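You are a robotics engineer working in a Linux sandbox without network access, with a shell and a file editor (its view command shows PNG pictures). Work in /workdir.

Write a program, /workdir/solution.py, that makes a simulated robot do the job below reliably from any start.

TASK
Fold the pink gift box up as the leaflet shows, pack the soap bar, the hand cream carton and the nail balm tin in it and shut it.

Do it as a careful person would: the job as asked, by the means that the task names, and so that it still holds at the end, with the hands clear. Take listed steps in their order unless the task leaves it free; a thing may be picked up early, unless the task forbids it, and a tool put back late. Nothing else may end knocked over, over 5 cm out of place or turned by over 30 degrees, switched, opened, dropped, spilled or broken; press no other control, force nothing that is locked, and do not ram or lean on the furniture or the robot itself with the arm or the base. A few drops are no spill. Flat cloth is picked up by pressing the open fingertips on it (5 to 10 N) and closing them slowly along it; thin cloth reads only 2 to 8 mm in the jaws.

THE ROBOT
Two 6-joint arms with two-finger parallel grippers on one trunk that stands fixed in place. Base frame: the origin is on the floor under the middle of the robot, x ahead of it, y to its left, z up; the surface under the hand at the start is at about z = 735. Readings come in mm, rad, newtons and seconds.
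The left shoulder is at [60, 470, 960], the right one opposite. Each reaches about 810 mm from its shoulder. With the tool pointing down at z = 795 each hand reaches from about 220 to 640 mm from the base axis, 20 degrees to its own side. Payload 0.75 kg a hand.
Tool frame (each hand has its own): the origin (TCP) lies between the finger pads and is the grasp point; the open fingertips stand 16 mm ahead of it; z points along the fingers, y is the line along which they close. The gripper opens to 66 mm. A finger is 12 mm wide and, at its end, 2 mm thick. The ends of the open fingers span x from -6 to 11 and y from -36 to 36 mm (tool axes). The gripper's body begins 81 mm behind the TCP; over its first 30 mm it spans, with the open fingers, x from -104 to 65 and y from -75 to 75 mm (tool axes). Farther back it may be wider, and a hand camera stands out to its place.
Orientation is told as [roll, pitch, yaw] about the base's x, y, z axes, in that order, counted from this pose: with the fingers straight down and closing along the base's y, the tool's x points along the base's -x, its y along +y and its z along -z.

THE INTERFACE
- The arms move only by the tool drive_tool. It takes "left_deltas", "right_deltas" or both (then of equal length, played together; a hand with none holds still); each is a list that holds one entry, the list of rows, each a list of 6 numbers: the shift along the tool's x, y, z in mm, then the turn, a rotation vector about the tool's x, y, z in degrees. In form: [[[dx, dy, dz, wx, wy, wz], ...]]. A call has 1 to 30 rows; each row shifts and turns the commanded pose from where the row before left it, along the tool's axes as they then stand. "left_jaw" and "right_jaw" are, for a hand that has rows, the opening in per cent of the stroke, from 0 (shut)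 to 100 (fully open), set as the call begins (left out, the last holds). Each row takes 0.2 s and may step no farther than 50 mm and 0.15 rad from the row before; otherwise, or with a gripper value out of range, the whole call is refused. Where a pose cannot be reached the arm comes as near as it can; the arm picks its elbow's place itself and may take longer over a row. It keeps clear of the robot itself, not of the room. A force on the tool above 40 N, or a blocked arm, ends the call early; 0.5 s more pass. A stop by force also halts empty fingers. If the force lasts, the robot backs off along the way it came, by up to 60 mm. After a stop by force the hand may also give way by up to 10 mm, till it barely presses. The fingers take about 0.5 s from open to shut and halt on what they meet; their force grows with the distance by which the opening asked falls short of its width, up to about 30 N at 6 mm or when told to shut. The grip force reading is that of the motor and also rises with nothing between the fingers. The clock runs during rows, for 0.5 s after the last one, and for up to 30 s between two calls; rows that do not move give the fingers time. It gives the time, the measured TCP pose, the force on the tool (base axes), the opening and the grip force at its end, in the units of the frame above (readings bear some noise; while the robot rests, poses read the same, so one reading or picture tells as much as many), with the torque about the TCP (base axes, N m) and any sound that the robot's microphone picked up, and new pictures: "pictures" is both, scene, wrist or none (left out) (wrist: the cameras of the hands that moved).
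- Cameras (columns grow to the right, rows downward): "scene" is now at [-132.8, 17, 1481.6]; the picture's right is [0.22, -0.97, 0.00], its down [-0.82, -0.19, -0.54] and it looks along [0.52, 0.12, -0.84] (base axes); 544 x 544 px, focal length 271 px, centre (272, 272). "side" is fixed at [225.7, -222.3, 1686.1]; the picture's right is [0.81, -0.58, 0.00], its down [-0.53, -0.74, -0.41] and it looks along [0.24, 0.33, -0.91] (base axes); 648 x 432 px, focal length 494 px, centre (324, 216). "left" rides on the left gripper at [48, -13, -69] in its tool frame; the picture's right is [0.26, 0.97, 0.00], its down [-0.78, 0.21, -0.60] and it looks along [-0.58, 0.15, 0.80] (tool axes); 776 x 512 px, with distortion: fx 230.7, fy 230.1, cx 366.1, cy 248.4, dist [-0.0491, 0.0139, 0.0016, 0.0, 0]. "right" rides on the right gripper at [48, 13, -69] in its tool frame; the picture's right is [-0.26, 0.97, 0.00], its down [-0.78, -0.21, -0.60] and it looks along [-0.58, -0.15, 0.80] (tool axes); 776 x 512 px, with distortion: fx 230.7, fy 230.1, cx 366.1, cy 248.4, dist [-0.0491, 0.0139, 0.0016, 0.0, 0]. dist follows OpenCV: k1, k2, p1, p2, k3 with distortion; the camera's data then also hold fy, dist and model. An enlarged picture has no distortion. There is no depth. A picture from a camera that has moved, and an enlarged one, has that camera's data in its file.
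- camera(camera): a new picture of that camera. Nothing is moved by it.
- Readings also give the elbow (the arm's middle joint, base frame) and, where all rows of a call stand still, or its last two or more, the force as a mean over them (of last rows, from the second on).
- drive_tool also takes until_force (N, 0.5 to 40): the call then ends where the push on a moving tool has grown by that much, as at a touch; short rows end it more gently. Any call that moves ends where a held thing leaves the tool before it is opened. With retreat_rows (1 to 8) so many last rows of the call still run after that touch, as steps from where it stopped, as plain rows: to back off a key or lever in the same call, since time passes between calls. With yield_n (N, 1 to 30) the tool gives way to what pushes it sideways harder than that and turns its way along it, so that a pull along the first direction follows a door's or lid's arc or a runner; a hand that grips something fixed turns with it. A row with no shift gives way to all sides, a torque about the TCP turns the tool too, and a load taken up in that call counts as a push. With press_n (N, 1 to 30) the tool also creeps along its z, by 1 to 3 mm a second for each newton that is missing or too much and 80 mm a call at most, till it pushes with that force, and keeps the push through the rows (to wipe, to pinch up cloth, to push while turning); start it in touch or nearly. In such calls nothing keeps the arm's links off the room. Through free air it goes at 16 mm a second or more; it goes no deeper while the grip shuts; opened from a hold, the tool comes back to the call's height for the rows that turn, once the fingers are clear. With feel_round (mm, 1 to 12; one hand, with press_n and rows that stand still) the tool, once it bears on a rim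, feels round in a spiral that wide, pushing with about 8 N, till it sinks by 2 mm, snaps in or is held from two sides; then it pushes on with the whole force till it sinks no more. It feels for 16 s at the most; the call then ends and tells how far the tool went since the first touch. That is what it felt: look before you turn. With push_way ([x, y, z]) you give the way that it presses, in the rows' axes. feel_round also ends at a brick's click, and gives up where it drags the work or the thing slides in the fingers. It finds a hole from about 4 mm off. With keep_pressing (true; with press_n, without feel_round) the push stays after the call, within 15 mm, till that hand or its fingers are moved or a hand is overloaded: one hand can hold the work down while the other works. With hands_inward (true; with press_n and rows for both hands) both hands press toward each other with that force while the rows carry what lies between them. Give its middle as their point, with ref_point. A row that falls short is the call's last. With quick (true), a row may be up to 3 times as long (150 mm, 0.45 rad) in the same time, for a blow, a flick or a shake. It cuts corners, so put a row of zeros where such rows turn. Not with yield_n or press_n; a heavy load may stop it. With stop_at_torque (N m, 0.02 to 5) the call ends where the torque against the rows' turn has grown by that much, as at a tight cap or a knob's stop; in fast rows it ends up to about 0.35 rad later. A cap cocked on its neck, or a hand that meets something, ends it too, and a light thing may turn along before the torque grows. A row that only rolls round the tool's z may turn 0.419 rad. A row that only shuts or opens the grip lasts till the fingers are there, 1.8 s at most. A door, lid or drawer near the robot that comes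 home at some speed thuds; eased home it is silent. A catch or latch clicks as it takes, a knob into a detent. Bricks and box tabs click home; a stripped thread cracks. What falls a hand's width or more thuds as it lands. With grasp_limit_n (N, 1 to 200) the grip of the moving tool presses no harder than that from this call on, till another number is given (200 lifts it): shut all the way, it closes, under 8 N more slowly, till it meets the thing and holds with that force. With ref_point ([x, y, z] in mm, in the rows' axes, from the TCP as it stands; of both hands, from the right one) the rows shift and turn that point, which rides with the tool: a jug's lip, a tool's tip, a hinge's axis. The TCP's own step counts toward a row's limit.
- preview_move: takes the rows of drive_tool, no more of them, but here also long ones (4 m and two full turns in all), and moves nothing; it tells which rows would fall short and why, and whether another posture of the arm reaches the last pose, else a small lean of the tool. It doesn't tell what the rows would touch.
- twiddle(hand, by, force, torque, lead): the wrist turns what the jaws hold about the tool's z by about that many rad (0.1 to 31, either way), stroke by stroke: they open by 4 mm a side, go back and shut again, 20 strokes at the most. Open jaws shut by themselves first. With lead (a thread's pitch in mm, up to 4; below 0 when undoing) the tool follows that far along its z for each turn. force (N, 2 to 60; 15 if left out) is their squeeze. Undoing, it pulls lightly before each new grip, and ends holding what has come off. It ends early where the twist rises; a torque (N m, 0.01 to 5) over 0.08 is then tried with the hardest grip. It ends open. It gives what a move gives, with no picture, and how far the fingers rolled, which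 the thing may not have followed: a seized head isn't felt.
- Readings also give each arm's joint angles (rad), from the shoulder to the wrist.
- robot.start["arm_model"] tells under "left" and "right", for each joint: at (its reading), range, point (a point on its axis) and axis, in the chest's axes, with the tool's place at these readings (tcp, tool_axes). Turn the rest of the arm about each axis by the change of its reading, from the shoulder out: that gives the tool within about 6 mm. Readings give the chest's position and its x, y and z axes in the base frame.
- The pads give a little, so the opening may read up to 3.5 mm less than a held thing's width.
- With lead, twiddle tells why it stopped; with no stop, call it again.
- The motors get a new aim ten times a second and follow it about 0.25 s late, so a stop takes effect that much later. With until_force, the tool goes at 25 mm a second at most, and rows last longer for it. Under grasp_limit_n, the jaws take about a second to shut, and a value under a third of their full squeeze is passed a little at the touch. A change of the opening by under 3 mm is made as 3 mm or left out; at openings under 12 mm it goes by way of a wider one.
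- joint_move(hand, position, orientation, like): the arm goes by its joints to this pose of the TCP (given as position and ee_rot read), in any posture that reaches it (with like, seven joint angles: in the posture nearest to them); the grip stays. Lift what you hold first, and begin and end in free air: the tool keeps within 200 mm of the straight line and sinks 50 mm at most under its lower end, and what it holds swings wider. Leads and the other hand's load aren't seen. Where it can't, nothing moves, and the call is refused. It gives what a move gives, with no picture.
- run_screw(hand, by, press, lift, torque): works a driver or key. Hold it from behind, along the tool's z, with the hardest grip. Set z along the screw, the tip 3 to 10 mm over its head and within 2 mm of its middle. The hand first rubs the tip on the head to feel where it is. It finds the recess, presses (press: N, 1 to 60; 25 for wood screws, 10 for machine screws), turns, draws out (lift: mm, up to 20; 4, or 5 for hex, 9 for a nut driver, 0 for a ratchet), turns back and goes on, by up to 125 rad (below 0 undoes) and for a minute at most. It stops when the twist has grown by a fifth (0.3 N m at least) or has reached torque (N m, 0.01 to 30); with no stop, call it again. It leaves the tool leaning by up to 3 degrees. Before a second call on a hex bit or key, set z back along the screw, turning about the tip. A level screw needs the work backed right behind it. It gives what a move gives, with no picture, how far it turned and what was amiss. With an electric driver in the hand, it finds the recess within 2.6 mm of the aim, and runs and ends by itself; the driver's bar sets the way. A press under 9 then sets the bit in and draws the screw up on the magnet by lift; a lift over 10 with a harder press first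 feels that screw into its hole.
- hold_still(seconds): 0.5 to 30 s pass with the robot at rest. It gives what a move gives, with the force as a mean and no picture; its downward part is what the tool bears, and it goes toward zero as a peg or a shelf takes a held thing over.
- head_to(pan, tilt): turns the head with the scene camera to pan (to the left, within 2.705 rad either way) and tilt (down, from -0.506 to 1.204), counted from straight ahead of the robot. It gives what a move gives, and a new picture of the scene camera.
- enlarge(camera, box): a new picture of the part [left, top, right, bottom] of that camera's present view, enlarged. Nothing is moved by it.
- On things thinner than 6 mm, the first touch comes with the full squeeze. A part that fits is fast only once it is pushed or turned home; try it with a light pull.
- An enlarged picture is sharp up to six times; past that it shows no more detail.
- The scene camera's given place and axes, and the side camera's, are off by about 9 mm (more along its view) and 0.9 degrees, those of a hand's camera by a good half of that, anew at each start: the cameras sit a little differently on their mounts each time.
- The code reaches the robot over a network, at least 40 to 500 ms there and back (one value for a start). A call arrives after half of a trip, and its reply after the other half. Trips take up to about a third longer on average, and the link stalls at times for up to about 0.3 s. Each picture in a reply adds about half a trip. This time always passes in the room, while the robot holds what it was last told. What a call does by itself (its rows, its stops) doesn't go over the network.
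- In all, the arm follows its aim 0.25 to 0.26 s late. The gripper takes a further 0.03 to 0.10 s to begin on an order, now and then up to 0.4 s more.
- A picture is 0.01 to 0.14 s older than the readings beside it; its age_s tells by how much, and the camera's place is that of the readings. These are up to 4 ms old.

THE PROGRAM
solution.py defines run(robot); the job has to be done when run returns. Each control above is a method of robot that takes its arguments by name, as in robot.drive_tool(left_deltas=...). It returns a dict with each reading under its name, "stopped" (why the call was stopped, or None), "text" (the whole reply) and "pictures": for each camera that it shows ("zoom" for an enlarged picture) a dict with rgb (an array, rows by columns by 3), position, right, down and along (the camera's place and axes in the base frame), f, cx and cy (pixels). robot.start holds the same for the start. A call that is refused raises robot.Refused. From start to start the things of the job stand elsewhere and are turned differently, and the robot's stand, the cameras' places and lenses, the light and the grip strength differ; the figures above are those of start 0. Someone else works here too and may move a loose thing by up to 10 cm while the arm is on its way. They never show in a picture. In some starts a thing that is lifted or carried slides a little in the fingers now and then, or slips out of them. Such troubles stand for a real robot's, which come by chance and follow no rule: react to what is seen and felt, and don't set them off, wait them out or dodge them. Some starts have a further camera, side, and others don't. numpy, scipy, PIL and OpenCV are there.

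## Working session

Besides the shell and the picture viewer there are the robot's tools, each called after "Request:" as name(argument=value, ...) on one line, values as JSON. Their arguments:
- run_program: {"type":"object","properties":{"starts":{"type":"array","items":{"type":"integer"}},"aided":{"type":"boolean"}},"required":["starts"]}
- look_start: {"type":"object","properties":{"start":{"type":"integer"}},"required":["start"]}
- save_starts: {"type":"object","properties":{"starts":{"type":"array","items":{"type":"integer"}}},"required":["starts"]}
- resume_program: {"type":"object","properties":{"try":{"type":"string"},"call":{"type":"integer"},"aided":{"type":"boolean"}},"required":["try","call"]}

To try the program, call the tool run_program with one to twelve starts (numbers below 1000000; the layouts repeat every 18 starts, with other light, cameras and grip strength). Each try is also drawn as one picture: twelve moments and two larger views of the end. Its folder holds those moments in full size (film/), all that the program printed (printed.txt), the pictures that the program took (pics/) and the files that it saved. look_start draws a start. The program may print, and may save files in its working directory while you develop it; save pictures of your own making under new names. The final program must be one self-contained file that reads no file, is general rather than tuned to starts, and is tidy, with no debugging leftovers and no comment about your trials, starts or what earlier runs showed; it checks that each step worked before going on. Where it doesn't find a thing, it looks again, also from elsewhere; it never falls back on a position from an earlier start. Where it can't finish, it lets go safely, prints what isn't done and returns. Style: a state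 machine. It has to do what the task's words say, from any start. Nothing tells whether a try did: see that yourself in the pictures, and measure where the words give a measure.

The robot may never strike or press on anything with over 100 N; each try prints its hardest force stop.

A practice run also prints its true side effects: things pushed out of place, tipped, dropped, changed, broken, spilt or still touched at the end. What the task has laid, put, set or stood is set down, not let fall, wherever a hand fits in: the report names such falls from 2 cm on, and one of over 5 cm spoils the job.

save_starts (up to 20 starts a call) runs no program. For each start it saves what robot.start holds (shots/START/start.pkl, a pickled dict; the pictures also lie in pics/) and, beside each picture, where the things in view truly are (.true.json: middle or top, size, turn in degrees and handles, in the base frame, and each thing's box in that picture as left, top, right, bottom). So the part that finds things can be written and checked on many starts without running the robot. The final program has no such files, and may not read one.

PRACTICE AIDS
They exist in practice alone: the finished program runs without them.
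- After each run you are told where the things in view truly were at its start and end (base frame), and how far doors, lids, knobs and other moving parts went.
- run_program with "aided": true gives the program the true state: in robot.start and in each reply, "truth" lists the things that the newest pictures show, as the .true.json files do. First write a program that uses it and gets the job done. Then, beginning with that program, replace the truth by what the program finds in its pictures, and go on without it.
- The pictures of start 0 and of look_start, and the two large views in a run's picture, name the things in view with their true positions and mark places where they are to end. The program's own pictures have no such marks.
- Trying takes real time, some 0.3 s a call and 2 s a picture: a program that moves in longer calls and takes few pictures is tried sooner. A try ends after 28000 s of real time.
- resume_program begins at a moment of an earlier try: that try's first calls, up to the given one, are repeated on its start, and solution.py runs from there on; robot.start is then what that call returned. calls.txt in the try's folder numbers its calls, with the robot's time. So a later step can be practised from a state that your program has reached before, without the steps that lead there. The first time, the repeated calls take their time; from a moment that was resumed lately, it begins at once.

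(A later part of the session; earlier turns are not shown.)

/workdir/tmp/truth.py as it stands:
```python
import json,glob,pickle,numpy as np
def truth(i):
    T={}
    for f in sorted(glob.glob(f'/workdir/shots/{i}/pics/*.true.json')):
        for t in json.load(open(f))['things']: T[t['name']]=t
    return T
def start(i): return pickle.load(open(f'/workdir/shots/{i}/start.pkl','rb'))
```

```bash
cd /workdir && cat src/c_motion.py && cat src/f_plan.py
```

```text
# ---------------------------------------------------------------- motion

JOINT_PACE = vec(1.6, 1.6, 1.3, 0.8, 0.8, 0.8)


def tool_pose(point, R, at=TIP):
    """The tool pose that puts the tool's point `at` on `point`."""
    return Pose(np.asarray(point, float) - R @ at, R)


class Motion:
    """Turns paths of true tool poses into the robot's rows."""

    def __init__(self, robot):
        self.robot = robot
        self.arms = {side: Arm(side, robot.start) for side in SIDES}
        self.clicks = 0

    def note(self, reply):
        self.clicks += str(reply.get("heard", "")).count("click")
        for arm in self.arms.values():
            arm.read(reply)
        return reply

    def line(self, arm, poses, speed, q=None):
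        """Joint readings along straight pieces through the poses, `speed` mm a row at the fingertips."""
        q = arm.q_goal if q is None else q
        here, path = arm.true_pose(q), []
        for goal in poses:
            start, end, w = here(TIP), goal(TIP), rotvec(goal.R @ here.R.T)
            count = int(max(1, np.ceil(np.linalg.norm(end - start) / speed), np.ceil(np.linalg.norm(w) * 200 / max(speed, 10))))
            for share in np.arange(1, count + 1) / count:
                q, miss = arm.solve(tool_pose(start + (end - start) * share, rot(w * share) @ here.R), q)
                if miss > 3:
                    raise Trouble(f"the {arm.side} hand can't reach {np.round(end)}")
                path.append(q)
            here = goal
        return path

    def play(self, arm, path, push=None, jaw=None, rest=1, free=False, **options):
        """Runs a joint path; `push` is a force in N, or one for each row. A free move teaches how the arm droops."""
        pushes = np.atleast_2d(arm.push if push is None else push)
        count = max(len(path), len(pushes)) + rest
        path = list(path) + [path[-1] if len(path) else arm.q_goal] * (count - len(path))
        aims = arm.aims(path, np.vstack([pushes, np.repeat(pushes[-1:], count - len(pushes), 0)]))
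        if jaw is not None:
            options[arm.side + "_jaw"] = float(np.clip(100 * jaw / FULL_GAP, 0, 100))
        while aims:
            rows, marks = self.rows(arm, aims)
            reply = self.note(self.robot.drive_tool(**{arm.side + "_deltas": [rows]}, **options))
            halt = reply["stopped"] or ("out of reach" in reply["text"] and "a pose was out of reach")
            if halt and "left the tool" not in halt:
                arm.rebase(arm.reading)
                raise Trouble(f"the {arm.side} hand was stopped: {halt}")
            if halt:
                row = re.search(r"row (\d+)", halt)
                marks = [0] + marks[:int(row.group(1)) - 1] if row else marks
                arm.aim = arm.reading
                if arm.laden:
                    arm.rebase(arm.reading)
                    raise Trouble(f"the {arm.side} hand has lost its load")
            aims = aims[marks[-1]:]
        if free and not arm.push.any():
            arm.learn_droop(0.5)

    @staticmethod
    def rows(arm, aims):
        """One call's rows toward the aims, and how many aims are reached after each row."""
        rows, marks, done = [], [], 0
        while len(rows) < 30 and done < len(aims):
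            step, back = arm.aim.twist_to(aims[done]), arm.aim.R.T
            parts = 1 + int(max(np.linalg.norm(step[:3]) / 48, np.linalg.norm(step[3:]) / 0.145))
            rows.append((np.r_[back @ step[:3], np.degrees(back @ step[3:])] / parts).tolist())
            arm.aim = arm.aim.nudged(step / parts)
            done += parts == 1
            marks.append(done)
        return rows, marks

    def move(self, arm, *poses, speed=20, free=False, **options):
        """Moves the tool in straight pieces through the poses."""
        path = self.line(arm, poses, speed)
        if free and path and speed > 8:
            last = path[-2] if len(path) > 1 else arm.q_goal
            path[-1:] = [last + (path[-1] - last) * share for share in (0.55, 0.85, 1.0)]
        self.play(arm, path, free=free, **options)

    def press(self, arm, force):
        self.play(arm, [], np.linspace(arm.push, -force * UP, 3))

    def wait(self, seconds):
        self.note(self.robot.hold_still(seconds=seconds))

    def settle(self, arm, goal, within=1.2, tries=4):
        """Corrects a free hand until its fingertips read close to the goal."""
        q = arm.solve(goal, arm.q)[0]
        for _ in range(tries):
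            if np.linalg.norm(arm.true_pose()(TIP) - goal(TIP)) < within:
                break
            arm.q_goal = arm.q.copy()
            self.play(arm, [(q + arm.q) / 2, q], free=True)


# ---------------------------------------------------------------- clearance and the choice of postures

class Solid:
    """A convex body."""

    def __init__(self, corners):
        self.corners = np.array(corners, float)
        self.planes = np.unique(ConvexHull(self.corners).equations.round(5), axis=0)

    def distances(self, points):
        return (points @ self.planes[:, :3].T + self.planes[:, 3]).max(-1)

    def distance(self, points):
        return self.distances(points).min(initial=FAR)

    def edge_points(self, step):
        on = np.abs(self.corners @ self.planes[:, :3].T + self.planes[:, 3]) < 0.02
        return np.vstack([np.linspace(a, b, 2 + int(np.linalg.norm(b - a) / step))
                          for i, a in enumerate(self.corners) for j, b in enumerate(self.corners[:i])
                          if (on[i] & on[j]).sum() > 1])


def block(xs, ys, zs):
    return Solid([(x, y, z) for x in xs for y in ys for z in zs])


FAR = 60.0
FINGER = Solid(np.vstack([finger_corners(1, 0, 65), finger_corners(1, 0, 65)[4:] - (0, 0, 32)]))
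BODY = [block((-32, 32), (-76, 76), (-125, -80)), block((-38, 38), (-38, 38), (-235, -80)),
        block((25, 66), (-30, 30), (-105, -62)), block((-118, -30), (-33, 33), (-142, -88))]
BODY_POINTS = np.vstack([part.edge_points(16) for part in BODY])
FINGER_POINTS = FINGER.edge_points(10)
DECK, DECK_FRONT = 843.0, 190.0
PLATFORM = block((-400, DECK_FRONT), (-620, 620), (DECK - 60, DECK))
FOREARM = 38.0
BALLS = np.array([(3, 1, 6, 12), (3, 4, -16, 18), (0, 10, -44, 26), (3, -1, 6, 12), (3, -4, -16, 18), (0, -10, -44, 26),
                  (0, 52, -100, 34), (0, -52, -100, 34), (0, 0, -100, 44), (45, 0, -84, 35), (-55, 0, -115, 38),
                  (-92, 0, -115, 38), (0, 0, -150, 44), (0, 0, -200, 44)], float)
RADII = np.r_[BALLS[:, 3], [FOREARM] * 6]


def balls(p, R, gap, elbow):
    """The middles of the balls that cover a hand and its forearm, for one pose or for many."""
    spread = np.sign(BALLS[:, 1]) * (np.arange(len(BALLS)) < 6) * np.asarray(gap, float)[..., None] / 2
    hand = p[..., None, :] + (BALLS[:, :3] + spread[..., None] * vec(0, 1, 0)) @ R.swapaxes(-1, -2)
    wrist = hand[..., -1:, :]
    return np.concatenate([hand, wrist + (elbow[..., None, :] - wrist) * np.linspace(1 / 6, 1, 6)[:, None]], -2)


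def apart(one, other):
    """The room between two arms, each given by one or more sets of balls."""
    gaps = cdist(one.reshape(-1, 3), other.reshape(-1, 3)) - np.resize(RADII, other.size // 3)
    return (gaps.min(1) - np.resize(RADII, one.size // 3)).min()


@lru_cache(None)
def hand_points(gap):
    finger = FINGER_POINTS + (0, gap / 2, 0)
    return np.vstack([finger, finger * (1, -1, 1), BODY_POINTS])


def hand_distance(pose, gap, points, fingers=True):
    """How far points are from the hand's body and, if asked, from its fingers."""
    local = (points - pose.p) @ pose.R
    local[:, 1] = np.abs(local[:, 1])
    local = local[(np.abs(local - (-25, 0, -110)) < (125, 105, 155)).all(1)]
    distance = min(part.distance(local) for part in BODY)
    return min(distance, FINGER.distance(local - (0, gap / 2, 0))) if fingers else distance


class Stage:
    """A moment of a move: all points that the hand's body has to miss, and those that its fingers have to miss too."""

    def __init__(self, everything, shunned=None):
        self.everything = everything
        self.shunned = everything if shunned is None else shunned

    @classmethod
    def of(cls, carton, touch=()):
        return cls(carton.points(), carton.points([name for name in PANELS if name not in touch]))

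    def room(self, pose, gap):
        return min(hand_distance(pose, gap, self.shunned) * 2 - 2, hand_distance(pose, gap, self.everything, False) - 4)


def swept(moments):
    """Of the box's points at several moments, those that move."""
    return np.array(moments)[:, np.ptp(moments, axis=0).max(1) > 1].reshape(-1, 3)


class Way:
    """One way to do a move: for each stage a tool pose in the box frame and a gap of the jaws."""

    def __init__(self, poses, gaps, effort=0.0, **details):
        self.poses, self.gaps, self.effort = poses, np.broadcast_to(gaps, len(poses)), effort
        self.__dict__.update(details)


class Move:
    """Something for a hand to do. Helpers are moves of the other hand, each with the stages it goes along with."""

    def __init__(self, what, ways, stages, helpers=(), sides=SIDES):
        self.what, self.ways, self.stages, self.helpers, self.sides = what, ways, stages, helpers, sides
        self.p = np.array([[pose.p for pose in way.poses] for way in ways])
        self.R = np.array([[pose.R for pose in way.poses] for way in ways])
        self.gaps, self.efforts = np.array([way.gaps for way in ways]), np.array([way.effort for way in ways])
        self.swept = swept([stage.everything for stage in stages])
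        self.meets, self.rooms = (), {}

    def room(self, way):
        """A way's least spare room from the box and the table; the fingers may come closer than the rest."""
        if way not in self.rooms:
            self.rooms[way] = min(min(pose(BODY_POINTS)[:, 2].min() - 6, stage.room(pose, gap))
                                  for pose, gap, stage in zip(way.poses, way.gaps, self.stages))
        return self.rooms[way]


class Plan:
    """A way of a move, taken by one arm with the box at a given place."""

    def __init__(self, arm, move, way, place, path, elbows, cost):
        self.arm, self.move, self.way, self.place, self.path, self.elbows, self.cost = arm, move, way, place, path, elbows, cost
        self.tightness = None

    @property
    def poses(self):
        return [self.place @ pose for pose in self.way.poses]

    @cached_property
    def bulk(self):
        poses = self.poses
        return balls(np.array([pose.p for pose in poses]), np.array([pose.R for pose in poses]), self.way.gaps, self.elbows)


class Planner(Motion):
    """Picks postures that reach well and keep clear, and travels between them."""

    def __init__(self, robot):
        super().__init__(robot)
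        self.carton = None
        self.fixtures = {"platform": PLATFORM}

    @property
    def box(self):
        """The carton in its own frame."""
        return self.carton.at(Pose())

    def other(self, arm):
        return self.arms["right" if arm.side == "left" else "left"]

    def free(self, points, apart_from=()):
        """How far points are from all that stands about besides the box."""
        return min(fixture.distance(points) for name, fixture in self.fixtures.items() if name not in apart_from)

    def clearance(self, pose, gap, bulk, box_points, meets=()):
        """The hand's and the forearm's spare room from what stands about, and the forearm's from the box."""
        forearm = bulk[-7:]
        return min(self.free(pose(hand_points(round(gap))), meets) - 4, self.free(forearm) - FOREARM + 5,
                   cdist(forearm, box_points).min(initial=2 * FAR) - FOREARM)

    def bulk(self, arm, q=None, gap=None):
        q = arm.q if q is None else q
        pose = arm.true_pose(q)
        return balls(pose.p, pose.R, arm.gap if gap is None else gap, arm.frames(q)[1][2])

    @staticmethod
    def reach(move, place, arm):
        """For each way: its cost with that of stretching and of a straight wrist, its joint path and the elbow's."""
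        q, span, elbows = arm.postures(place(move.p), place.R @ move.R)
        q = np.unwrap(q, axis=2)
        spare = (np.minimum(q - arm.limits[:, 0], arm.limits[:, 1] - q) * vec(1, 3, 1, 1, 1, 1)).min((2, 3))
        bend = np.abs(q[..., 4]).min(2)
        twist = np.abs(np.diff(q[..., 3], axis=2)).sum(2)
        cost = (np.maximum(0, span.max(1) - 540) / 25) ** 2 + (np.maximum(0, 0.65 - bend) / 0.2) ** 2 + 0.6 * twist \
            + 0.25 * np.abs(q[..., 3]).max(2) ** 2 + 0.5 * (q[..., 0, 4] < 0) + np.maximum(0, 0.4 - spare) * 4
        cost[(spare < 0.1) | (bend < 0.22) | (span.max(1) > 592)] = np.inf
        return cost.min(0) + move.efforts, q[cost.argmin(0), np.arange(len(move.ways))], elbows

    def rank(self, move, place, arm):
        """An arm's plans for a move, cheapest first."""
        costs, paths, elbows = self.reach(move, place, arm)
        return [Plan(arm, move, move.ways[i], place, paths[i], elbows[i], costs[i])
                for i in np.argsort(costs)[:np.isfinite(costs).sum()] if move.rooms.get(move.ways[i], 0) >= 0]

    def tightness(self, plan):
        """What it costs that a plan passes close to things; no price will do if it meets one."""
        if plan.tightness is None:
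            room = plan.move.room(plan.way)
            for i, stage in enumerate(plan.move.stages):
                if room >= 0:
                    pose, box_points = plan.place @ plan.way.poses[i], plan.place(stage.everything[::8])
                    room = min(room, self.clearance(pose, plan.way.gaps[i], plan.bulk[i], box_points, plan.move.meets))
            plan.tightness = np.inf if room < 0 else (max(0, 14 - room) / 7) ** 2
        return plan.tightness

    def best(self, plans, beside, limit=np.inf):
        """The cheapest of ranked plans that keeps clear of everything, the other arm's bulk included: cost and plan."""
        best = None
        for plan in plans:
            if plan.cost >= limit:
                break
            room = apart(plan.bulk, beside) if plan.tightness != np.inf else 0
            cost = plan.cost + (np.inf if room < 8 else (max(0, 40 - room) / 16) ** 2)
            if cost < limit and cost + self.tightness(plan) < limit:
                limit, best = cost + plan.tightness, plan
        return limit if best else np.inf, best

    def team(self, move, place, limit=40.0):
        """The cheapest plans for a move and its helpers with the box at a place: cost and plans."""
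        squeeze = (max(0, 8 - self.free(place(move.swept))) / 2.5) ** 2
        best = []
        for arm in (self.arms[side] for side in move.sides):
            helps = None
            works = (work for work in self.rank(move, place, arm)
                     if squeeze + work.cost < limit and squeeze + work.cost + self.tightness(work) < limit)
            for work in islice(works, 16):
                helps = helps or [self.rank(helper, place, self.other(arm)) for helper, _ in move.helpers]
                cost, plans = squeeze + work.cost + work.tightness, [work]
                for ranked, (_, stages) in zip(helps, move.helpers):
                    extra, plan = self.best(ranked, work.bulk[stages], (limit - cost) / 0.6)
                    cost, plans = cost + 0.6 * extra, plans + [plan]
                if cost < limit:
                    limit, best = cost, plans
        return limit if best else np.inf, best

    def route(self, arm, q, gap=None, load=()):
        """A joint path to a posture, as high as it takes, and the room that it lacks.

        `load` has a held thing's points in the tool frame."""
        stage = Stage(self.carton.points() if self.carton else np.empty((0, 3)))
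        other, widest = self.bulk(self.other(arm)), max(arm.gap, gap or 0)

        def room(q):
            pose, bulk = arm.true_pose(q), self.bulk(arm, q, widest)
            rooms = [self.clearance(pose, widest, bulk, stage.everything[::6]), stage.room(pose, widest),
                     apart(bulk, other) - 5, pose(hand_points(round(widest)))[:, 2].min() - TABLE - 8]
            if len(load):
                rooms += [cdist(pose(load), stage.everything).min() - 8, self.free(pose(load)) - 5]
            return min(rooms)

        def raised(q, height):
            return q - vec(0, height / max(300, np.linalg.norm(arm.frames(q)[0].p - arm.pivots[1])), 0, 0, 0, 0)
        start, best = arm.q_goal, (-np.inf, None)
        wanted = min(25, room(start) - 1, room(q) - 1)
        for first, last in ((0, 0), (40, 40), (0, 90), (90, 0), (90, 90), (160, 60), (60, 160), (160, 160), (250, 250)):
            corners = [start, raised(start, first), raised(q, last), q]
            path = np.vstack([np.linspace(a, b, 2 + int(np.abs((b - a) * JOINT_PACE).max() / 0.06))[1:]
                              for a, b in zip(corners, corners[1:]) if (a != b).any()] + [q])
            best = max(best, (min(map(room, path)), path), key=lambda way: way[0])
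            if best[0] >= wanted:
                break
        return best[1], max(0, min(wanted, 0) - best[0])

    def travel(self, arm, q, gap=None, load=()):
        path, lack = self.route(arm, q, gap, load)
        if lack > 3:
            raise Trouble(f"the {arm.side} hand finds no free way")
        self.glide(arm, path, gap)

    def glide(self, arm, path, gap=None):
        """Follows a joint path, starting and ending gently."""
        path = np.vstack([arm.q_goal, path])
        way = np.r_[0, np.cumsum(np.abs(np.diff(path, axis=0) * JOINT_PACE).max(1) + 1e-9)]
        count = int(way[-1] / 0.085) + 3
        marks = way[-1] * (0.5 - 0.5 * np.cos(np.pi * np.arange(1, count + 1) / count))
        rows = np.stack([np.interp(marks, way, joint) for joint in path.T], 1)
        self.play(arm, rows, np.zeros(3), gap, free=True)

    @staticmethod
    def parked(arm):
        q = arm.postures(vec(330, arm.sign * 420, 1000), TOOL_DOWN)[0][0]
        return np.r_[q[:5], np.clip(arm.q_goal[5], -1.5, 1.5)]

    def park(self, *arms):
        """Takes hands out of the way and out of the pictures, first the one that has the freer way."""
        busy = [arm for arm in arms if np.abs(self.parked(arm) - arm.q_goal)[:3].max() > 0.1]
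        if len(busy) > 1 and self.route(busy[0], self.parked(busy[0]))[1] > self.route(busy[1], self.parked(busy[1]))[1]:
            busy.reverse()
        for arm in busy:
            self.travel(arm, self.parked(arm))
```

```bash
cd /workdir && cat src/h_moves.py
```

```text
# ---------------------------------------------------------------- folding moves
# A move is worked out in the box frame, from a carton that lies at the origin.

X_AXIS, Y_AXIS = vec(1, 0, 0), vec(0, 1, 0)
NO_PUSH = np.zeros(3)
FLIPS = (1, -1)
DWELL = 8.0
LOCKED = dict.fromkeys(("left", "right", "front", "rim", "inner", "left front ear", "right front ear"), 90)
FULL_GRIP = 200
SKIN = Solid(finger_corners(1, 0, 60)).edge_points(1.5)
SHUT_SKIN = np.vstack([SKIN, SKIN * (1, -1, 1)])
PANEL_EDGES = {name: ConvexHull(panel[3]).equations for name, panel in PANELS.items()}


def side_of(name):
    return -1 if "left" in name else 1


def drawn_back(pose, distance):
    return pose.shifted(-distance * pose.R[:, 2])


def clamp(box, name, spot, inward, pitch, flip):
    """The tool pose with a fingertip on each face of a panel, pointing along `inward` turned by the pitch."""
    frame = box.frame(name)
    normal = frame.R[:, 2]
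    return tool_pose(frame(vec(*spot, 0)), turn(normal, pitch) @ axes_of(frame.R @ inward, flip * normal))


def press_on(box, name, spot, R, finger, gap):
    """The tool pose at which one finger, with its tip over a spot, just touches a panel's outer face."""
    frame, edges = box.frame(name), PANEL_EDGES[name]
    pose = tool_pose(frame(vec(*spot, 0)), R, TIP + (0, finger * (gap / 2 + 0.4), 0))
    skin = (frame.inv() @ pose)((SKIN + (0, gap / 2, 0)) * (1, finger, 1) if gap else SHUT_SKIN)
    over = (skin[:, :2] @ edges[:, :2].T + edges[:, 2] < 0).all(1)
    return pose.shifted(-frame.R[:, 2] * (skin[over, 2].max() + CARD / 2))


def pad(finger, gap, depth=0.0):
    """The point of a finger's inner face that lies `depth` behind its tip."""
    return TIP + (0, finger * (gap / 2 - 0.4 + 0.095 * depth), -depth)


class Pin(Move):
    """Bears on the box with shut fingers, clear of all that stands up in the given stages."""

    def __init__(self, ways, stages, force):
        points = np.vstack([stage.everything for stage in stages])
        points = points[np.unique(np.round(points / 3), axis=0, return_index=True)[1]]
        super().__init__("hold the box down", ways, [Stage(points[points[:, 2] > CARD + 2])] * 2)
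        self.force = force

    @staticmethod
    def way(touch, effort):
        return Way([drawn_back(touch, 25).shifted(8 * UP), touch.shifted(5 * UP)], 0, effort, touch=touch)

    @classmethod
    @lru_cache(None)
    def ways_to(cls, xs, ys, on_wall=False, effort=0.0):
        """Ways to set the fingertips on a flat panel, or the fingers' flank on a side wall."""
        ways = []
        for lean, azimuth, yaw in product((0, 15, 27, 38, 48, 60), range(0, 360, 30), range(0, 360, 45)):
            R = axes_of(pointing(azimuth, lean), pointing(yaw))
            skin = (SHUT_SKIN - TIP) @ R.T
            for x in xs:
                if -np.sign(x) * R[0, 2] > 0.5 if on_wall else lean < 50 and (lean or not azimuth):
                    flank = skin[np.abs(12 - np.sign(x) * skin[:, 0]) < 1.2] if on_wall else skin
                    tip = vec(x, 0, HEIGHT + 1 if on_wall else CARD) - flank[flank[:, 2].argmin()]
                    ways += [cls.way(tool_pose(tip + y * Y_AXIS, R), effort + (lean / (70 if on_wall else 40)) ** 2)
                             for y in ys]
        return ways

    @classmethod
    def behind(cls, stages):
        xs = (-65, -30, 30, 65)
        return cls(cls.ways_to(xs, (30, 85)) + cls.ways_to(xs, (150,), effort=3)
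                   + cls.ways_to((-HALF_X, HALF_X), (-15, 10, 35), on_wall=True, effort=4), stages, 10)

    def perform(self, job, plan):
        job.approach(plan)
        arm, touch = plan.arm, plan.place @ plan.way.touch
        job.move(arm, touch.shifted(7 * UP), free=True)
        if touch(TIP)[2] > TABLE + 20:
            job.settle(arm, touch.shifted(4 * UP), 0.9)
        job.move(arm, touch.shifted(0.5 * UP), speed=2, rest=0)
        job.press(arm, self.force)

    def release(self, job, plan):
        job.move(plan.arm, plan.poses[1], speed=3, push=NO_PUSH, rest=0)
        job.move(plan.arm, plan.poses[0])


class Fold(Move):
    """Lifts a flat panel or bends it over: one fingertip bears inside the crease while the other draws the edge in."""

    LEVEL, ROLL, PUSH, LIFTED = -1.6, 35, 12, 39

    def __init__(self, box, name, top, inset):
        parent, point, axis, outline = PANELS[name]
        self.axis = vec(*axis, 0)
        self.out = cross(UP, self.axis)
        corners = np.c_[outline, np.zeros(len(outline))]
        widths = (corners - vec(*point, 0)) @ self.out
        self.width = widths.max()
        self.middle = corners[widths > self.width - 0.5].mean(0) - self.width * self.out
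        self.angle, self.top = max(0, box.angles[name]), top
        self.straddle = min(inset, FULL_GAP - 4.5 - self.width * cosd(self.angle - 3))
        if self.angle < self.LIFTED:
            self.inset = self.straddle = min(self.straddle, 14)
            keys = [(self.angle, -2, 66), (self.angle + 22, self.ROLL / 2, 60), (45, self.ROLL, 66)]
        else:
            self.inset = inset
            keys = [(self.angle, -2, 66), (self.angle, self.last_roll(), 66), (top, self.last_roll(), 10)]
        keys, ways = keys[:1] + keys, []
        for along, pitch, flip in product((0,) if "wing" in name else (-30, 0, 30), range(-36, 37, 12), FLIPS):
            way = Way([None] * 4, [key[2] for key in keys], (pitch / 20) ** 2 + (along / 40) ** 2,
                      along=along, pitch=pitch, flip=flip)
            way.poses = [self.pose(way, roll, gap) for _, roll, gap in keys]
            way.poses[0] = way.poses[0].shifted(58 * UP + (self.inset - self.straddle) * self.out)
            ways.append(way)
        touch = (parent, name, name + " front ear", name + " back ear")
        super().__init__("fold the " + name, ways, [Stage.of(box.bent({name: key[0]}), touch) for key in keys])
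        self.outcome = box.bent({name: 45 if self.angle < self.LIFTED else SET_SHARE * top - 6})
        self.swept = swept([box.bent({name: angle}).points() for angle in range(50, top, 10)])

    def pose(self, way, roll, gap):
        """The inner fingertip stands at the inset while the hand rolls over it."""
        R = turn(self.axis, roll) @ turn(self.out, way.pitch) @ axes_of(-UP, way.flip * self.out)
        corner = pad(-way.flip, gap) - (4.85 * np.sign(R[2, 0]) * bool(way.pitch), 0, 0)
        return tool_pose(self.middle - self.inset * self.out + way.along * self.axis + 3.5 * UP, R, corner)

    def last_roll(self):
        """The roll that keeps the inner finger clear of the panel when it is bent farthest."""
        left = 178.5 - self.top
        slope = np.degrees(np.arctan2(self.width * sind(left), self.width * cosd(left) - self.inset + 3))
        return np.clip(85 - slope, 25, self.ROLL) if self.top > 120 else self.ROLL

    def span(self, angle, roll):
        """The gap at which the outer finger holds the panel at an angle."""
        depth = self.width * sind(angle - roll) - self.inset * sind(roll)
        by_edge = self.inset * cosd(roll) + self.width * cosd(angle - roll) - 0.095 * depth - 1
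        return max(by_edge, (self.inset * sind(angle) + 1) / sind(angle - roll) if angle - roll > 60 else 0)

    def perform(self, job, plan):
        arm, (hover, level) = plan.arm, job.approach(plan)[:2]

        def pose(*key):
            return plan.place @ self.pose(plan.way, *key)
        job.move(arm, hover.shifted(-52 * UP), speed=12, free=True)
        job.move(arm, level.shifted(6 * UP), speed=3, free=True)
        job.settle(arm, level.shifted(6 * UP), tries=2)
        job.move(arm, level, speed=2, rest=0)
        job.press(arm, self.PUSH)
        self.inset = (self.middle - (plan.place.inv() @ arm.true_pose())(pad(-plan.way.flip, arm.gap))) @ self.out
        (self.lift if self.angle < self.LIFTED else self.bend)(job, arm, pose)
        job.move(arm, level.shifted(6 * UP), push=NO_PUSH, speed=4, rest=0)
        job.move(arm, hover)

    def lift(self, job, arm, pose):
        """Pinches the panel's edge and rolls it up, stroke by stroke, until it is steep enough to yield to the jaws."""
        angle = self.angle
        for _ in range(5):
            gap = self.span(angle, 0)
            job.move(arm, pose(self.LEVEL, gap), speed=1.5, jaw=gap)
            job.move(arm, jaw=gap - 16, grasp_limit_n=7)
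            held = arm.gap > gap - 14.5 or angle > 12
            yielded = arm.gap < gap - 8 and angle > 24
            job.say("stroke", self.inset, angle, gap, arm.gap)
            while angle > 12 and self.span(angle, 0) > arm.gap + 3.5:
                angle += 1
            rolls = np.linspace(0, self.ROLL, 9)[1:]
            angles = rolls + np.degrees(np.arcsin(np.minimum(0.9, sind(angle + 1) + self.inset * sind(rolls) / self.width)))
            job.move(arm, *[pose(roll, self.span(bent, roll) - roll / 9) for roll, bent in zip(rolls, angles)],
                     speed=6, rest=8)
            angle = min(34, SET_SHARE * angles[-1] - 7) if held else max(angle, 4)
            self.let_go(job, arm, pose, self.ROLL)
            if yielded:
                break

    def bend(self, job, arm, pose):
        """Shuts the jaws step by step, so that the outer finger bends the panel past upright."""
        last = self.span(self.angle, 6)
        job.move(arm, pose(6, min(last, FULL_GAP)), speed=4, jaw=last, rest=0)
        for angle in np.linspace(self.angle, self.top, 120):
            roll = np.clip(angle - 72, 6, self.last_roll())
            gap = self.span(angle, roll)
            if last - gap > (2 if angle == self.top else 5.5):
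                job.move(arm, pose(roll, gap), speed=30, jaw=gap, rest=0, grasp_limit_n=14)
                last = gap
                if arm.gap > gap + 13:
                    job.say("jammed", angle, gap, arm.gap)
                    return self.let_go(job, arm, pose, roll)
        if self.top > 120:
            job.move(arm, pose(roll, gap), speed=3, push=-16 * UP, jaw=0, rest=2)
        job.wait(DWELL)
        job.probe(arm, "bent", self.inset, gap)
        return self.let_go(job, arm, pose, roll)

    def let_go(self, job, arm, pose, roll):
        for gap in np.linspace(arm.gap, FULL_GAP, 2 + int((FULL_GAP - arm.gap) / 14))[1:]:
            job.move(arm, pose(roll, gap), jaw=gap, rest=0, speed=12, grasp_limit_n=FULL_GRIP, push=-10 * UP)
        job.move(arm, pose(self.LEVEL, FULL_GAP), speed=12, rest=0, push=-self.PUSH * UP)


class Lead(Move):
    """Clamps an upright panel from above and leads the box through states; it dwells between two legs."""

    def __init__(self, what, grips, legs, pitches, speed):
        self.legs, self.speed, self.outcome = legs, speed, legs[-1][-1]
        states = [legs[0][0]] + legs[0][::max(1, len(legs[0]) // 5)] + [legs[0][-1]] + [legs[-1][-1]] * 2
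        ways = []
        for (name, y, effort), pitch, flip in product(grips, pitches, FLIPS):
            grip = (name, (side_of(name) * 122, y), -side_of(name) * X_AXIS, pitch, flip)
            poses = [clamp(state, *grip) for state in states]
            poses[0], poses[-1] = drawn_back(poses[0], 42), drawn_back(poses[-1], 42)
            ways.append(Way(poses, [20, 20] + [2] * (len(poses) - 4) + [16, 16], effort + (pitch / max(pitches)) ** 2,
                            grip=grip))
        super().__init__(what, ways, [Stage.of(state, [grip[0] for grip in grips]) for state in states])

    @classmethod
    def swivel(cls, box, ear, top):
        """Swings an ear inward round its crease, well past square."""
        wall, angle = PANELS[ear][0], box.angles[ear]
        square = box.bent({wall: min(90, box.angles[wall])})
        legs = [[square.bent({ear: between}) for between in np.linspace(*leg)[1:]] for leg in ((angle, top, 16), (top, 88, 6))]
        move = cls("fold the " + ear, [(ear, -94 if "front" in ear else 94, 0)], [[box] + legs[0], legs[1]],
                   range(-30, 31, 10), 22)
        spots = Pin.ways_to((-68, -35, 0, 35, 68), (-150, -90, 0, 90, 150)) \
            + Pin.ways_to((-side_of(ear) * HALF_X,), (-35, 0, 35), on_wall=True, effort=4)
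        move.helpers = [(Pin(spots, move.stages, 8), slice(None))]
        return move

    @classmethod
    def by_wall(cls, what, *legs):
        walls = [wall for wall in SIDES if legs[0][0].angles[wall] > 60]
        return cls(what, [(wall, y, (y / 30) ** 2) for wall in walls for y in (-15, 0, 15)], legs, range(-50, 51, 10), 14)

    @classmethod
    def tip_forward(cls, box, top):
        """Bends the front crease by tipping the box forward onto its front wall."""
        states = [box.at(pivot(vec(0, -HALF_Y, CARD / 2), X_AXIS, angle)).bent({"front": max(angle, box.angles["front"])})
                  for angle in np.linspace(0, top, 8)]
        back = [state.bent({"front": max(state.angles["front"], 0.54 * top)}) for state in states[::-1]]
        return cls.by_wall("raise the front wall", states, back)

    @classmethod
    def rock(cls, what, box, *angles):
        """Rocks the box about its back crease, through these angles of its floor."""
        angles = (box.angles["floor"],) + angles
        return cls.by_wall(what, *[[box.bent({"floor": angle, "back": max(angle, box.angles["back"])})
                                    for angle in np.linspace(first, last, 8)] for first, last in zip(angles, angles[1:])])

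    def perform(self, job, plan, pin=None):
        arm = plan.arm
        if pin:
            pin.move.perform(job, pin)
        job.approach(plan)
        job.move(arm, plan.poses[1], speed=10, free=True)
        job.move(arm, jaw=0, rest=2, grasp_limit_n=FULL_GRIP)
        job.say("clamped", arm.gap)
        for leg in self.legs:
            job.move(arm, *[plan.place @ clamp(state, *plan.way.grip) for state in leg[1:]], speed=self.speed)
            if leg is not self.legs[-1]:
                job.wait(DWELL)
                job.probe(arm, "top")
        job.move(arm, jaw=16)
        job.move(arm, plan.poses[-1], speed=12)
        if pin:
            pin.move.release(job, pin)


def drag(box, lane, tray):
    """The move that takes the box along a free lane. A tray that lies on the blank is held back by its far side."""
    move = Lead.by_wall("move the box", [box] + [box.at(place.shifted(3 * UP)) for place in lane] + [box.at(lane[-1])])
    move.swept = move.swept[:0]
    if tray:
        touches = [(tray.shifted(2.5 * UP) @ way.touch, way.effort) for way in Pin.ways_to((-74, 0, 74), (-84, 0, 84))]
        aways = cdist([touch(TIP) for touch, _ in touches], box.points()[::3]).min(1)
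        pin = Pin([Pin.way(touch, effort + (80 / away) ** 2) for (touch, effort), away in zip(touches, aways)], move.stages, 6)
        pin.meets = ("tray",)
        move.helpers = [(pin, slice(None))]
    return move


def curled(box, front, curl):
    return box.bent({"front": front, "rim": min(90, curl), "inner": max(0, curl - 90)})


class Curl(Move):
    """Forks the front wall up, takes its top between the jaws and bends that inward at the rim."""

    FORK, SLOTS = 44, [10, 10, 10, 7, 7, 30, 30]

    def __init__(self, box):
        front = box.angles["front"]
        shares = (0, 0, 0, 0.28, 0.56, 0.81, 1)
        lifts = [box.bent({"front": front + (76 - front) * share}) for share in shares]
        bends = [curled(box, *key) for key in ((76, 0), (66, 14), (53, 35), (40, 58), (28, 82), (38, 45), (38, 45))]
        ways = []
        for x, lean, pitch, flip in product(range(-40, 41, 20), (0, 12), range(-30, 31, 10), FLIPS):
            R = turn(Y_AXIS, pitch) @ axes_of(-UP, flip * Y_AXIS)
            poses = [tool_pose(state.frame("inner")(vec(x + 60 * tand(pitch), -165.1 - 2 * share, 0)),
                               turn(X_AXIS, lean * (1 - share)) @ R, pad(-flip, self.FORK, 14 + 10 * share))
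                     for share, state in zip(shares, lifts)]
            poses[1] = poses[1].shifted(-(10 + 14 * tand(lean + 5)) * Y_AXIS)
            poses[0] = poses[1].shifted(30 * UP)
            for state, slot in zip(bends[:-2], self.SLOTS):
                fulcrum = state.frame("front")(vec(x, -103.5 - state.angles["rim"] / 18, CARD / 2))
                lever = state.frame("inner")(vec(x, -167.1, -CARD / 2)) - fulcrum
                tilt = np.arctan2(-lever[1], lever[2]) - np.arcsin((slot - 0.8) / np.linalg.norm(lever)) - 0.095 / cosd(pitch)
                poses.append(tool_pose(fulcrum, rot(tilt * X_AXIS) @ R, pad(flip, slot)))
            poses.append(clamp(bends[-1], "inner", (x, -140), Y_AXIS, pitch, flip))
            ways.append(Way(poses + [drawn_back(poses[-1], 55)], [self.FORK] * 7 + self.SLOTS,
                            ((12 - lean) / 20) ** 2 + (pitch / 30) ** 2, flip=flip))
        stages = [Stage.of(state, ("inner", "rim", "front")) for state in lifts + bends]
        super().__init__("bend the front wall's top", ways, stages, [(Pin.behind(stages), slice(None))])
        self.outcome = curled(box, 42, 45)

    def perform(self, job, plan, pin):
        pin.move.perform(job, pin)
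        arm, poses, wide = plan.arm, job.approach(plan), self.SLOTS[0] + 8
        job.move(arm, poses[1], speed=8, free=True)
        job.move(arm, poses[2], speed=4)
        job.move(arm, *poses[3:7], speed=6)
        job.move(arm, poses[6].shifted(-plan.way.flip * poses[6].R[:, 1] * (self.FORK - wide) / 2), speed=12, jaw=wide, rest=0)
        job.move(arm, poses[7], speed=8)
        job.move(arm, jaw=self.SLOTS[0])
        for pose, gap in zip(poses[8:12], self.SLOTS[1:]):
            job.move(arm, pose, speed=12, jaw=gap)
        job.wait(DWELL)
        job.probe(arm, "bent")
        job.move(arm, poses[12], speed=14, jaw=self.SLOTS[-1])
        job.move(arm, poses[13], speed=12)
        pin.move.release(job, pin)


class Roll(Move):
    """Pushes the front wall upright, wipes the inner wall down inside it, and has the rim pressed until the tabs click."""

    def __init__(self, box):
        front, curl = box.angles["front"], box.angles["rim"] + box.angles["inner"]
        # the front wall's angle, the curl, the fingertip's distance from the rim, the gap
        keys = [(front - 10, curl, 39, 0), (front - 10, curl, 39, 0), (front + 4, curl + 6, 39, 0), (76, curl + 18, 39, 16),
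                (84, max(72, curl + 22), 40, 36), (86, max(92, curl + 26), 40, 60), (88, max(115, curl + 30), 40, 60),
                (90, 135, 41, 46), (90, 152, 42, 32), (90, 166, 42, 20), (90, 180, 42, 8)]
        keys = keys if curl < 180 else [(90, 166, 42, 30)] * 2 + keys[-2:]
        states = [curled(box, *key[:2]) for key in keys]
        ways = []
        for x, pitch, flip in product((-40, -15, 15, 40), range(-30, 31, 15), FLIPS):
            R = turn(Y_AXIS, pitch) @ axes_of(-UP, flip * Y_AXIS)
            poses = [press_on(state, "inner", (x, -116.2 - key[2]), R, flip, key[3]) for key, state in zip(keys, states)]
            poses[0] = poses[0].shifted(max(30, HEIGHT + 20 - poses[0](TIP)[2]) * UP)
            ways.append(Way(poses, [key[3] for key in keys], (pitch / 30) ** 2))
        stages = [Stage.of(state, ("front", "rim", "inner", "left front ear", "right front ear"))
                  for state in [box, box] + states[2:]]
        on_rim = [Pin.way(tool_pose((x, -56, 54.5), axes_of(pointing(90 + 90 * np.sign(x) + skew, lean), flip * X_AXIS)),
                          (lean / 40) ** 2)
                  for x, lean, skew, flip in product((-70, -50, 50, 70), (0, 15, 27, 38), (-30, 0, 30), FLIPS)]
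        super().__init__("roll the front wall in", ways, stages,
                         [(Pin.behind(stages), slice(None)), (Pin(on_rim, stages[-1:], 12), slice(-1, None))])
        self.outcome = box.bent(LOCKED)

    def perform(self, job, plan, pin, press):
        pin.move.perform(job, pin)
        arm, poses = plan.arm, job.approach(plan)
        job.move(arm, poses[1], speed=8, free=True)
        for pose, gap in zip(poses[2:], plan.way.gaps[2:]):
            job.move(arm, pose, speed=7, jaw=gap, rest=0)
        job.move(arm, jaw=0, rest=3, grasp_limit_n=FULL_GRIP)
        job.move(arm, jaw=0, rest=3, grasp_limit_n=4)
        job.probe(arm, "pinched")
        job.carton = job.carton.bent(LOCKED)
        pin.move.release(job, pin)
        press.move.perform(job, press)
        press.move.release(job, press)
        job.park(press.arm)
        job.move(arm, jaw=30, rest=3, grasp_limit_n=FULL_GRIP)
        job.move(arm, poses[-1].shifted(65 * UP), speed=12)


def fork(lean, flip, way):
    """A hand with its jaws along x that leans along +y or -y: its axes, its tips' foremost edge, its flank's overhang."""
    R = turn(X_AXIS, way * lean) @ axes_of(-UP, flip * X_AXIS)
    camera_ahead = way * R[1, 0] > 0
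    return R, vec(8.33 if camera_ahead else -1.37, 0, 16), (13.5 if camera_ahead else 20.5) - lean


class Shut(Move):
    """Pushes the back wall up and the lid over, while the other hand holds the box and then tucks the flap in."""

    GAP, AJAR = 60, 57

    def __init__(self, box):
        back, lid, flap = (box.angles[name] for name in ("back", "lid", "flap"))
        keys = [(back + (90 - back) * share, lid, flap) for share in (0, 0, 0, 1 / 3, 2 / 3, 1)] \
            + [(91, lid + (self.AJAR + 3 - lid) * share, flap) for share in (1 / 4, 2 / 4, 3 / 4, 1)] \
            + [(90, self.AJAR + 3, 105), (90, 77, 100), (90, 92, 90)]
        states = [box.bent(dict(zip(("back", "lid", "flap"), key))) for key in keys]
        ways = []
        for first, last, flip in product((-15, 0, 15), (10, 20, 30, 40), FLIPS):
            poses = [self.push(state, first, last, flip) for state in states]
            poses[1] = poses[1].shifted((14 + max(0, 45 * tand(fork(first, flip, -1)[2]))) * Y_AXIS)
            poses[0] = poses[1].shifted(50 * UP)
            ways += self.across(poses, ((last - 25) / 25) ** 2 + ((first - 15) / 30) ** 2)
        stages = [Stage.of(state, ("lid", "flap", "left wing", "right wing")) for state in states]
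        pin = Pin(Pin.ways_to((-HALF_X, HALF_X), (-38,), on_wall=True), stages[5:8], 12)
        super().__init__("shut the lid", ways, stages, [(pin, slice(10)), (self.tuck(box, states[10]), slice(9, 12))])
        self.outcome = box.bent({"back": 90, "lid": 90, "flap": 90})

    def across(self, poses, effort):
        return [Way([pose.shifted(x * X_AXIS) for pose in poses], self.GAP, effort + (x / 20) ** 2) for x in (-20, 0, 20)]

    def push(self, box, first, last, flip):
        """The fingers' flank meets the lid's edge while the lid leans back; later their tips meet its face."""
        tilt = box.angles["back"] + box.angles["lid"] - 90
        R, edge, overhang = fork(np.interp(tilt, (-50, 10), (first, last)), flip, -1)
        if tilt >= overhang:
            return press_on(box, "lid", (flip * self.GAP / 2, 161.5), R, 1, self.GAP)
        depth = np.interp(tilt, (-50, -10), (25, 62.5))
        return tool_pose(box.frame("lid")(vec(0, 224, -CARD / 2)) + depth * pointing(90, overhang), R, edge)

    def tuck(self, box, tucked):
        """The move that pushes the flap's edge in over the front wall."""
        track = [box.bent({"back": 90, "lid": self.AJAR, "flap": flap}).frame("flap")(vec(0, 269.3, -CARD / 2))
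                 for flap in np.linspace(box.angles["flap"], 105, 5)]
        track[-1][1] = -48
        track = [track[0] + (0, -14, 40), track[0] + (0, -14, 0)] + track
        ways = []
        for lean, flip in product((10, 18, 26, 34, 42), FLIPS):
            R, edge, overhang = fork(lean, flip, 1)
            depths = np.clip(np.array(track)[:, 2] - 60.5 - 9.7 * sind(lean), 0, 20)
            poses = [tool_pose(point - depth * vec(0, tand(overhang) * (point[1] < -49), 1), R, edge)
                     for point, depth in zip(track, depths)]
            ways += self.across(poses + [poses[-1].shifted(vec(0, -45, 20))], ((overhang + 3) / 15) ** 2)
        stage = Stage.of(tucked, ("flap", "front", "rim", "inner", "left front ear", "right front ear"))
        return Move("tuck the flap in", ways, [stage] * (len(track) + 1))

    def perform(self, job, plan, pin, tuck):
        pin.move.perform(job, pin)
        arm, poses = plan.arm, job.approach(plan)
        job.move(arm, poses[1], speed=12, free=True)
        job.move(arm, *poses[2:6], speed=9)
        job.probe(pin.arm, "upright")
        job.move(arm, *poses[6:8], speed=5)
        job.move(arm, *poses[8:10], speed=3)
        job.probe(pin.arm, "ajar")
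        pin.move.release(job, pin)
        job.carton = job.carton.bent({"back": 90, "lid": self.AJAR})
        job.approach(tuck)
        job.move(tuck.arm, tuck.poses[1], speed=8, free=True)
        job.probe(pin.arm, "ready")
        job.move(tuck.arm, *tuck.poses[2:5], speed=4)
        job.move(tuck.arm, *tuck.poses[5:-1], speed=3)
        job.probe(pin.arm, "in")
        job.move(arm, poses[11], speed=2)
        job.move(tuck.arm, tuck.poses[-1], speed=8)
        job.probe(pin.arm, "off")
        job.carton = job.carton.bent({"lid": 90, "flap": 90})
        job.park(tuck.arm)
        job.move(arm, poses[12], speed=2)
        job.press(arm, 8)
        job.wait(DWELL + 2)
        job.move(arm, poses[12].shifted(20 * UP), speed=3, push=NO_PUSH)
        job.move(arm, poses[12].shifted(60 * UP))
```

```bash
cd /workdir && cat tmp/env.py tmp/trk.py lg.sh; ls runs | tail -12; ls runs/048_start5 | sed 's/_[0-9]*\.pkl//' | sort | uniq -c; grep -n "def steepest" -A12 src/*.py
```

```text
import sys,glob; sys.path.insert(0,'/workdir/tmp')
from truth import *
from viz import load,rect
for f in sorted(glob.glob('/workdir/src/[a-z]_*.py')): exec(compile(open(f).read(),f,'exec'))
np.set_printoptions(suppress=True,linewidth=200,precision=1)
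POSES=np.load('/workdir/tmp/poses.npy')
def tpose(i): p=POSES[i%18]; return box_pose(p[0],p[1],np.degrees(p[2]))
def xyy(p): return np.r_[p.p[:2],np.degrees(np.arctan2(p.R[1,0],p.R[0,0]))]
def tile(ims,cols,path='/workdir/tmp/a.png'):
    ims=list(ims); ims+=[ims[0]*0]*(-len(ims)%cols)
    cv2.imwrite(path,np.vstack([np.hstack(ims[i:i+cols]) for i in range(0,len(ims),cols)]))
def kept(f):
    d=pickle.load(open(f,'rb')); R=d['R']
    v=View(dict(rgb=cv2.imdecode(d['png'],1),f=d['focal'][0],fy=d['focal'][1],cx=d['centre'][0],cy=d['centre'][1],dist=d['dist'],right=R[:,0],down=R[:,1],along=R[:,2],position=d['p'])); return v,d['extra']
def draw_layout(l,polys=(),tag=''):
    b=l['brink']; im=np.where(b[...,None]>0,255,(120,170,220)).astype(np.uint8)[::-1,::-1]; im=cv2.resize(im,None,fx=1.2,fy=1.2,interpolation=0).copy()
    def px(P): P=np.asarray(P); return np.c_[(800-P[:,1])*0.3,(1000-P[:,0])*0.3].astype(np.int32)
    def poly(P,c): cv2.polylines(im,[px(P)],True,c,1)
    poly([(190,-700),(190,700)],(0,0,0)); poly(box_pose(*l['box'])(np.c_[OUTLINE,0*OUTLINE[:,0]]),(0,0,255))
    poly(box_pose(*l['easel'])([(-210,0,0),(210,0,0),(210,193,0),(-210,193,0)]),(90,90,90))
    for g in make_gifts()+[make_tray()]: poly(box_pose(*l['things'][g.name])(g.corners[:20]),(0,140,0))
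    for P,c in polys: poly(P,c)
    for y in (-200,0,200,400): cv2.circle(im,tuple(px([(190,y)])[0]),2+2*(y==0),(0,0,0),-1)
    im=im[60:275,45:375].copy(); cv2.putText(im,str(tag),(300,15),0,0.5,(255,0,0),1); im[0]=im[:,0]=0; return im
import sys,time; sys.path.insert(0,'/workdir/tmp')
from env import *
src=open('/workdir/dev/devkit.py').read()
for nm,end in (('NAMES=','\ndef xyy'),('def brief','\nclass Count'),('def truth_carton','\ndef truth_of')): a=src.index(nm); exec(src[a:src.index(end,a)])
def draw(t,c,im=None,col=(255,0,0)):
    im=t.view.rgb[...,::-1].copy() if im is None else im; e,f=t.features(c); l=t.support(e,f,t.sharp)[0][0]
    for p,s in zip(t.view.project(e[:,0]),l): cv2.circle(im,tuple(np.int32((p-.5)*16)),12,(0,160,0) if s>.35 else col,-1,cv2.LINE_AA,4)
    return im
def load_shot(f):
    v,x=kept(f); old=Carton(box_pose(*x['box'][0]),x['box'][1]); M=Pose(*x['M']); T=x.get('TT',x['T'])
    tr=truth_carton(T,old.at(M.inv()@old.pose)); tr=tr.at(M@tr.pose)
    return Tracker(v,x['balls']),old,tr,[NAMES[n] for n in T if n in NAMES],x
#!/bin/bash
# lg.sh start [run]   (F=pattern: print from the first line that matches)
d=$(ls -d /workdir/runs/${2:-*}_start$1 | tail -1)
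sed -n "/${F:-.}/,\$p" $d/out.txt | grep -v "^cal\|^\[\|^station\|costs [0-6]\.\|^ *[~^]*$\|^tray\|^clamped \(0.[6-9]\|1.[0-6]\)\| top gap\|File\|^ *self\.\|^ *if \|^ *try" | sed -E "s/'//g;"'s/ +/ /g; s/cpu=[0-9]+ //; s/ t=[0-9]+//; s/\[ /[/g; s/ \]/]/g; s/ \[\]//; s/ \{\}//; s/array//g; s/\(the readings.*//; s/; the commanded.*//; s/(along|pitch|flip): //g; s/ the / /g; s/([0-9])\.([], ])/\1\2/g; s/[(),]//g; s/(fro|rim|inn|lfe|lbe|rfe|rbe)=(8[5-9]|9[0-2]) ?//g; s/(lef|rig)=(89|90) ?//g; s/-> moved/->/; s/\| err \[-?0[.0-9]* -?0[.0-9]* -?0[.0-5]*\] ?/|/; s/hold box down/pin/' | awk '/^stroke/{printf "%s%s/%s ",(p?"":"strokes(" $2 ") "),$4,$5;p=1;next}{p=0;print}' | cut -c1-${W:-190}
045_start3
045_start4
045_start5
046_start0
046_start3
046_start4
046_start7
047_start10
047_start4
047_start5
048_start10
048_start5
      1 calls.txt
      3 ck_fold_back_wall
      5 ck_fold_ears
      5 ck_fold_front_wall
      5 ck_fold_side_walls
     10 ck_fold_wings_and_flap
      4 ck_pack_gifts
      3 ck_set_upright
      3 ck_shut_lid
      1 film
      1 film.png
      3 hand_gripped
      3 hand_hover
      3 hand_left
      3 hand_lifted
      3 hand_seated
     39 hover
     31 look
      1 out.txt
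      3 peer
      1 pics
      1 printed.txt
      1 solution.py
      5 things
src/d_finger.py:13:def steepest(profile, offsets):
src/d_finger.py-14-    """Per row: the height and the interpolated place of the profile's peak."""
src/d_finger.py-15-    best = profile.argmax(1)
src/d_finger.py-16-    rows, k = np.arange(len(best)), np.clip(best, 1, profile.shape[1] - 2)
src/d_finger.py-17-    before, peak, after = profile[rows, k - 1], profile[rows, k], profile[rows, k + 1]
src/d_finger.py-18-    fine = np.clip(0.5 * (before - after) / np.minimum(before - 2 * peak + after, -1e-9), -1, 1)
src/d_finger.py-19-    return np.where(best == k, peak, 0), offsets[k] + fine * (offsets[1] - offsets[0])
src/d_finger.py-20-
src/d_finger.py-21-
src/d_finger.py-22-def find_mount(picture, sign):
src/d_finger.py-23-    """The hand camera's pose in the tool frame, from the outline of the open fingers."""
src/d_finger.py-24-    along = unit(vec(-0.5778, 0.153 * sign, 0.8017))
src/d_finger.py-25-    right = unit(cross(cross(along, vec(0.256 * sign, 0.9667, 0)), along))
```

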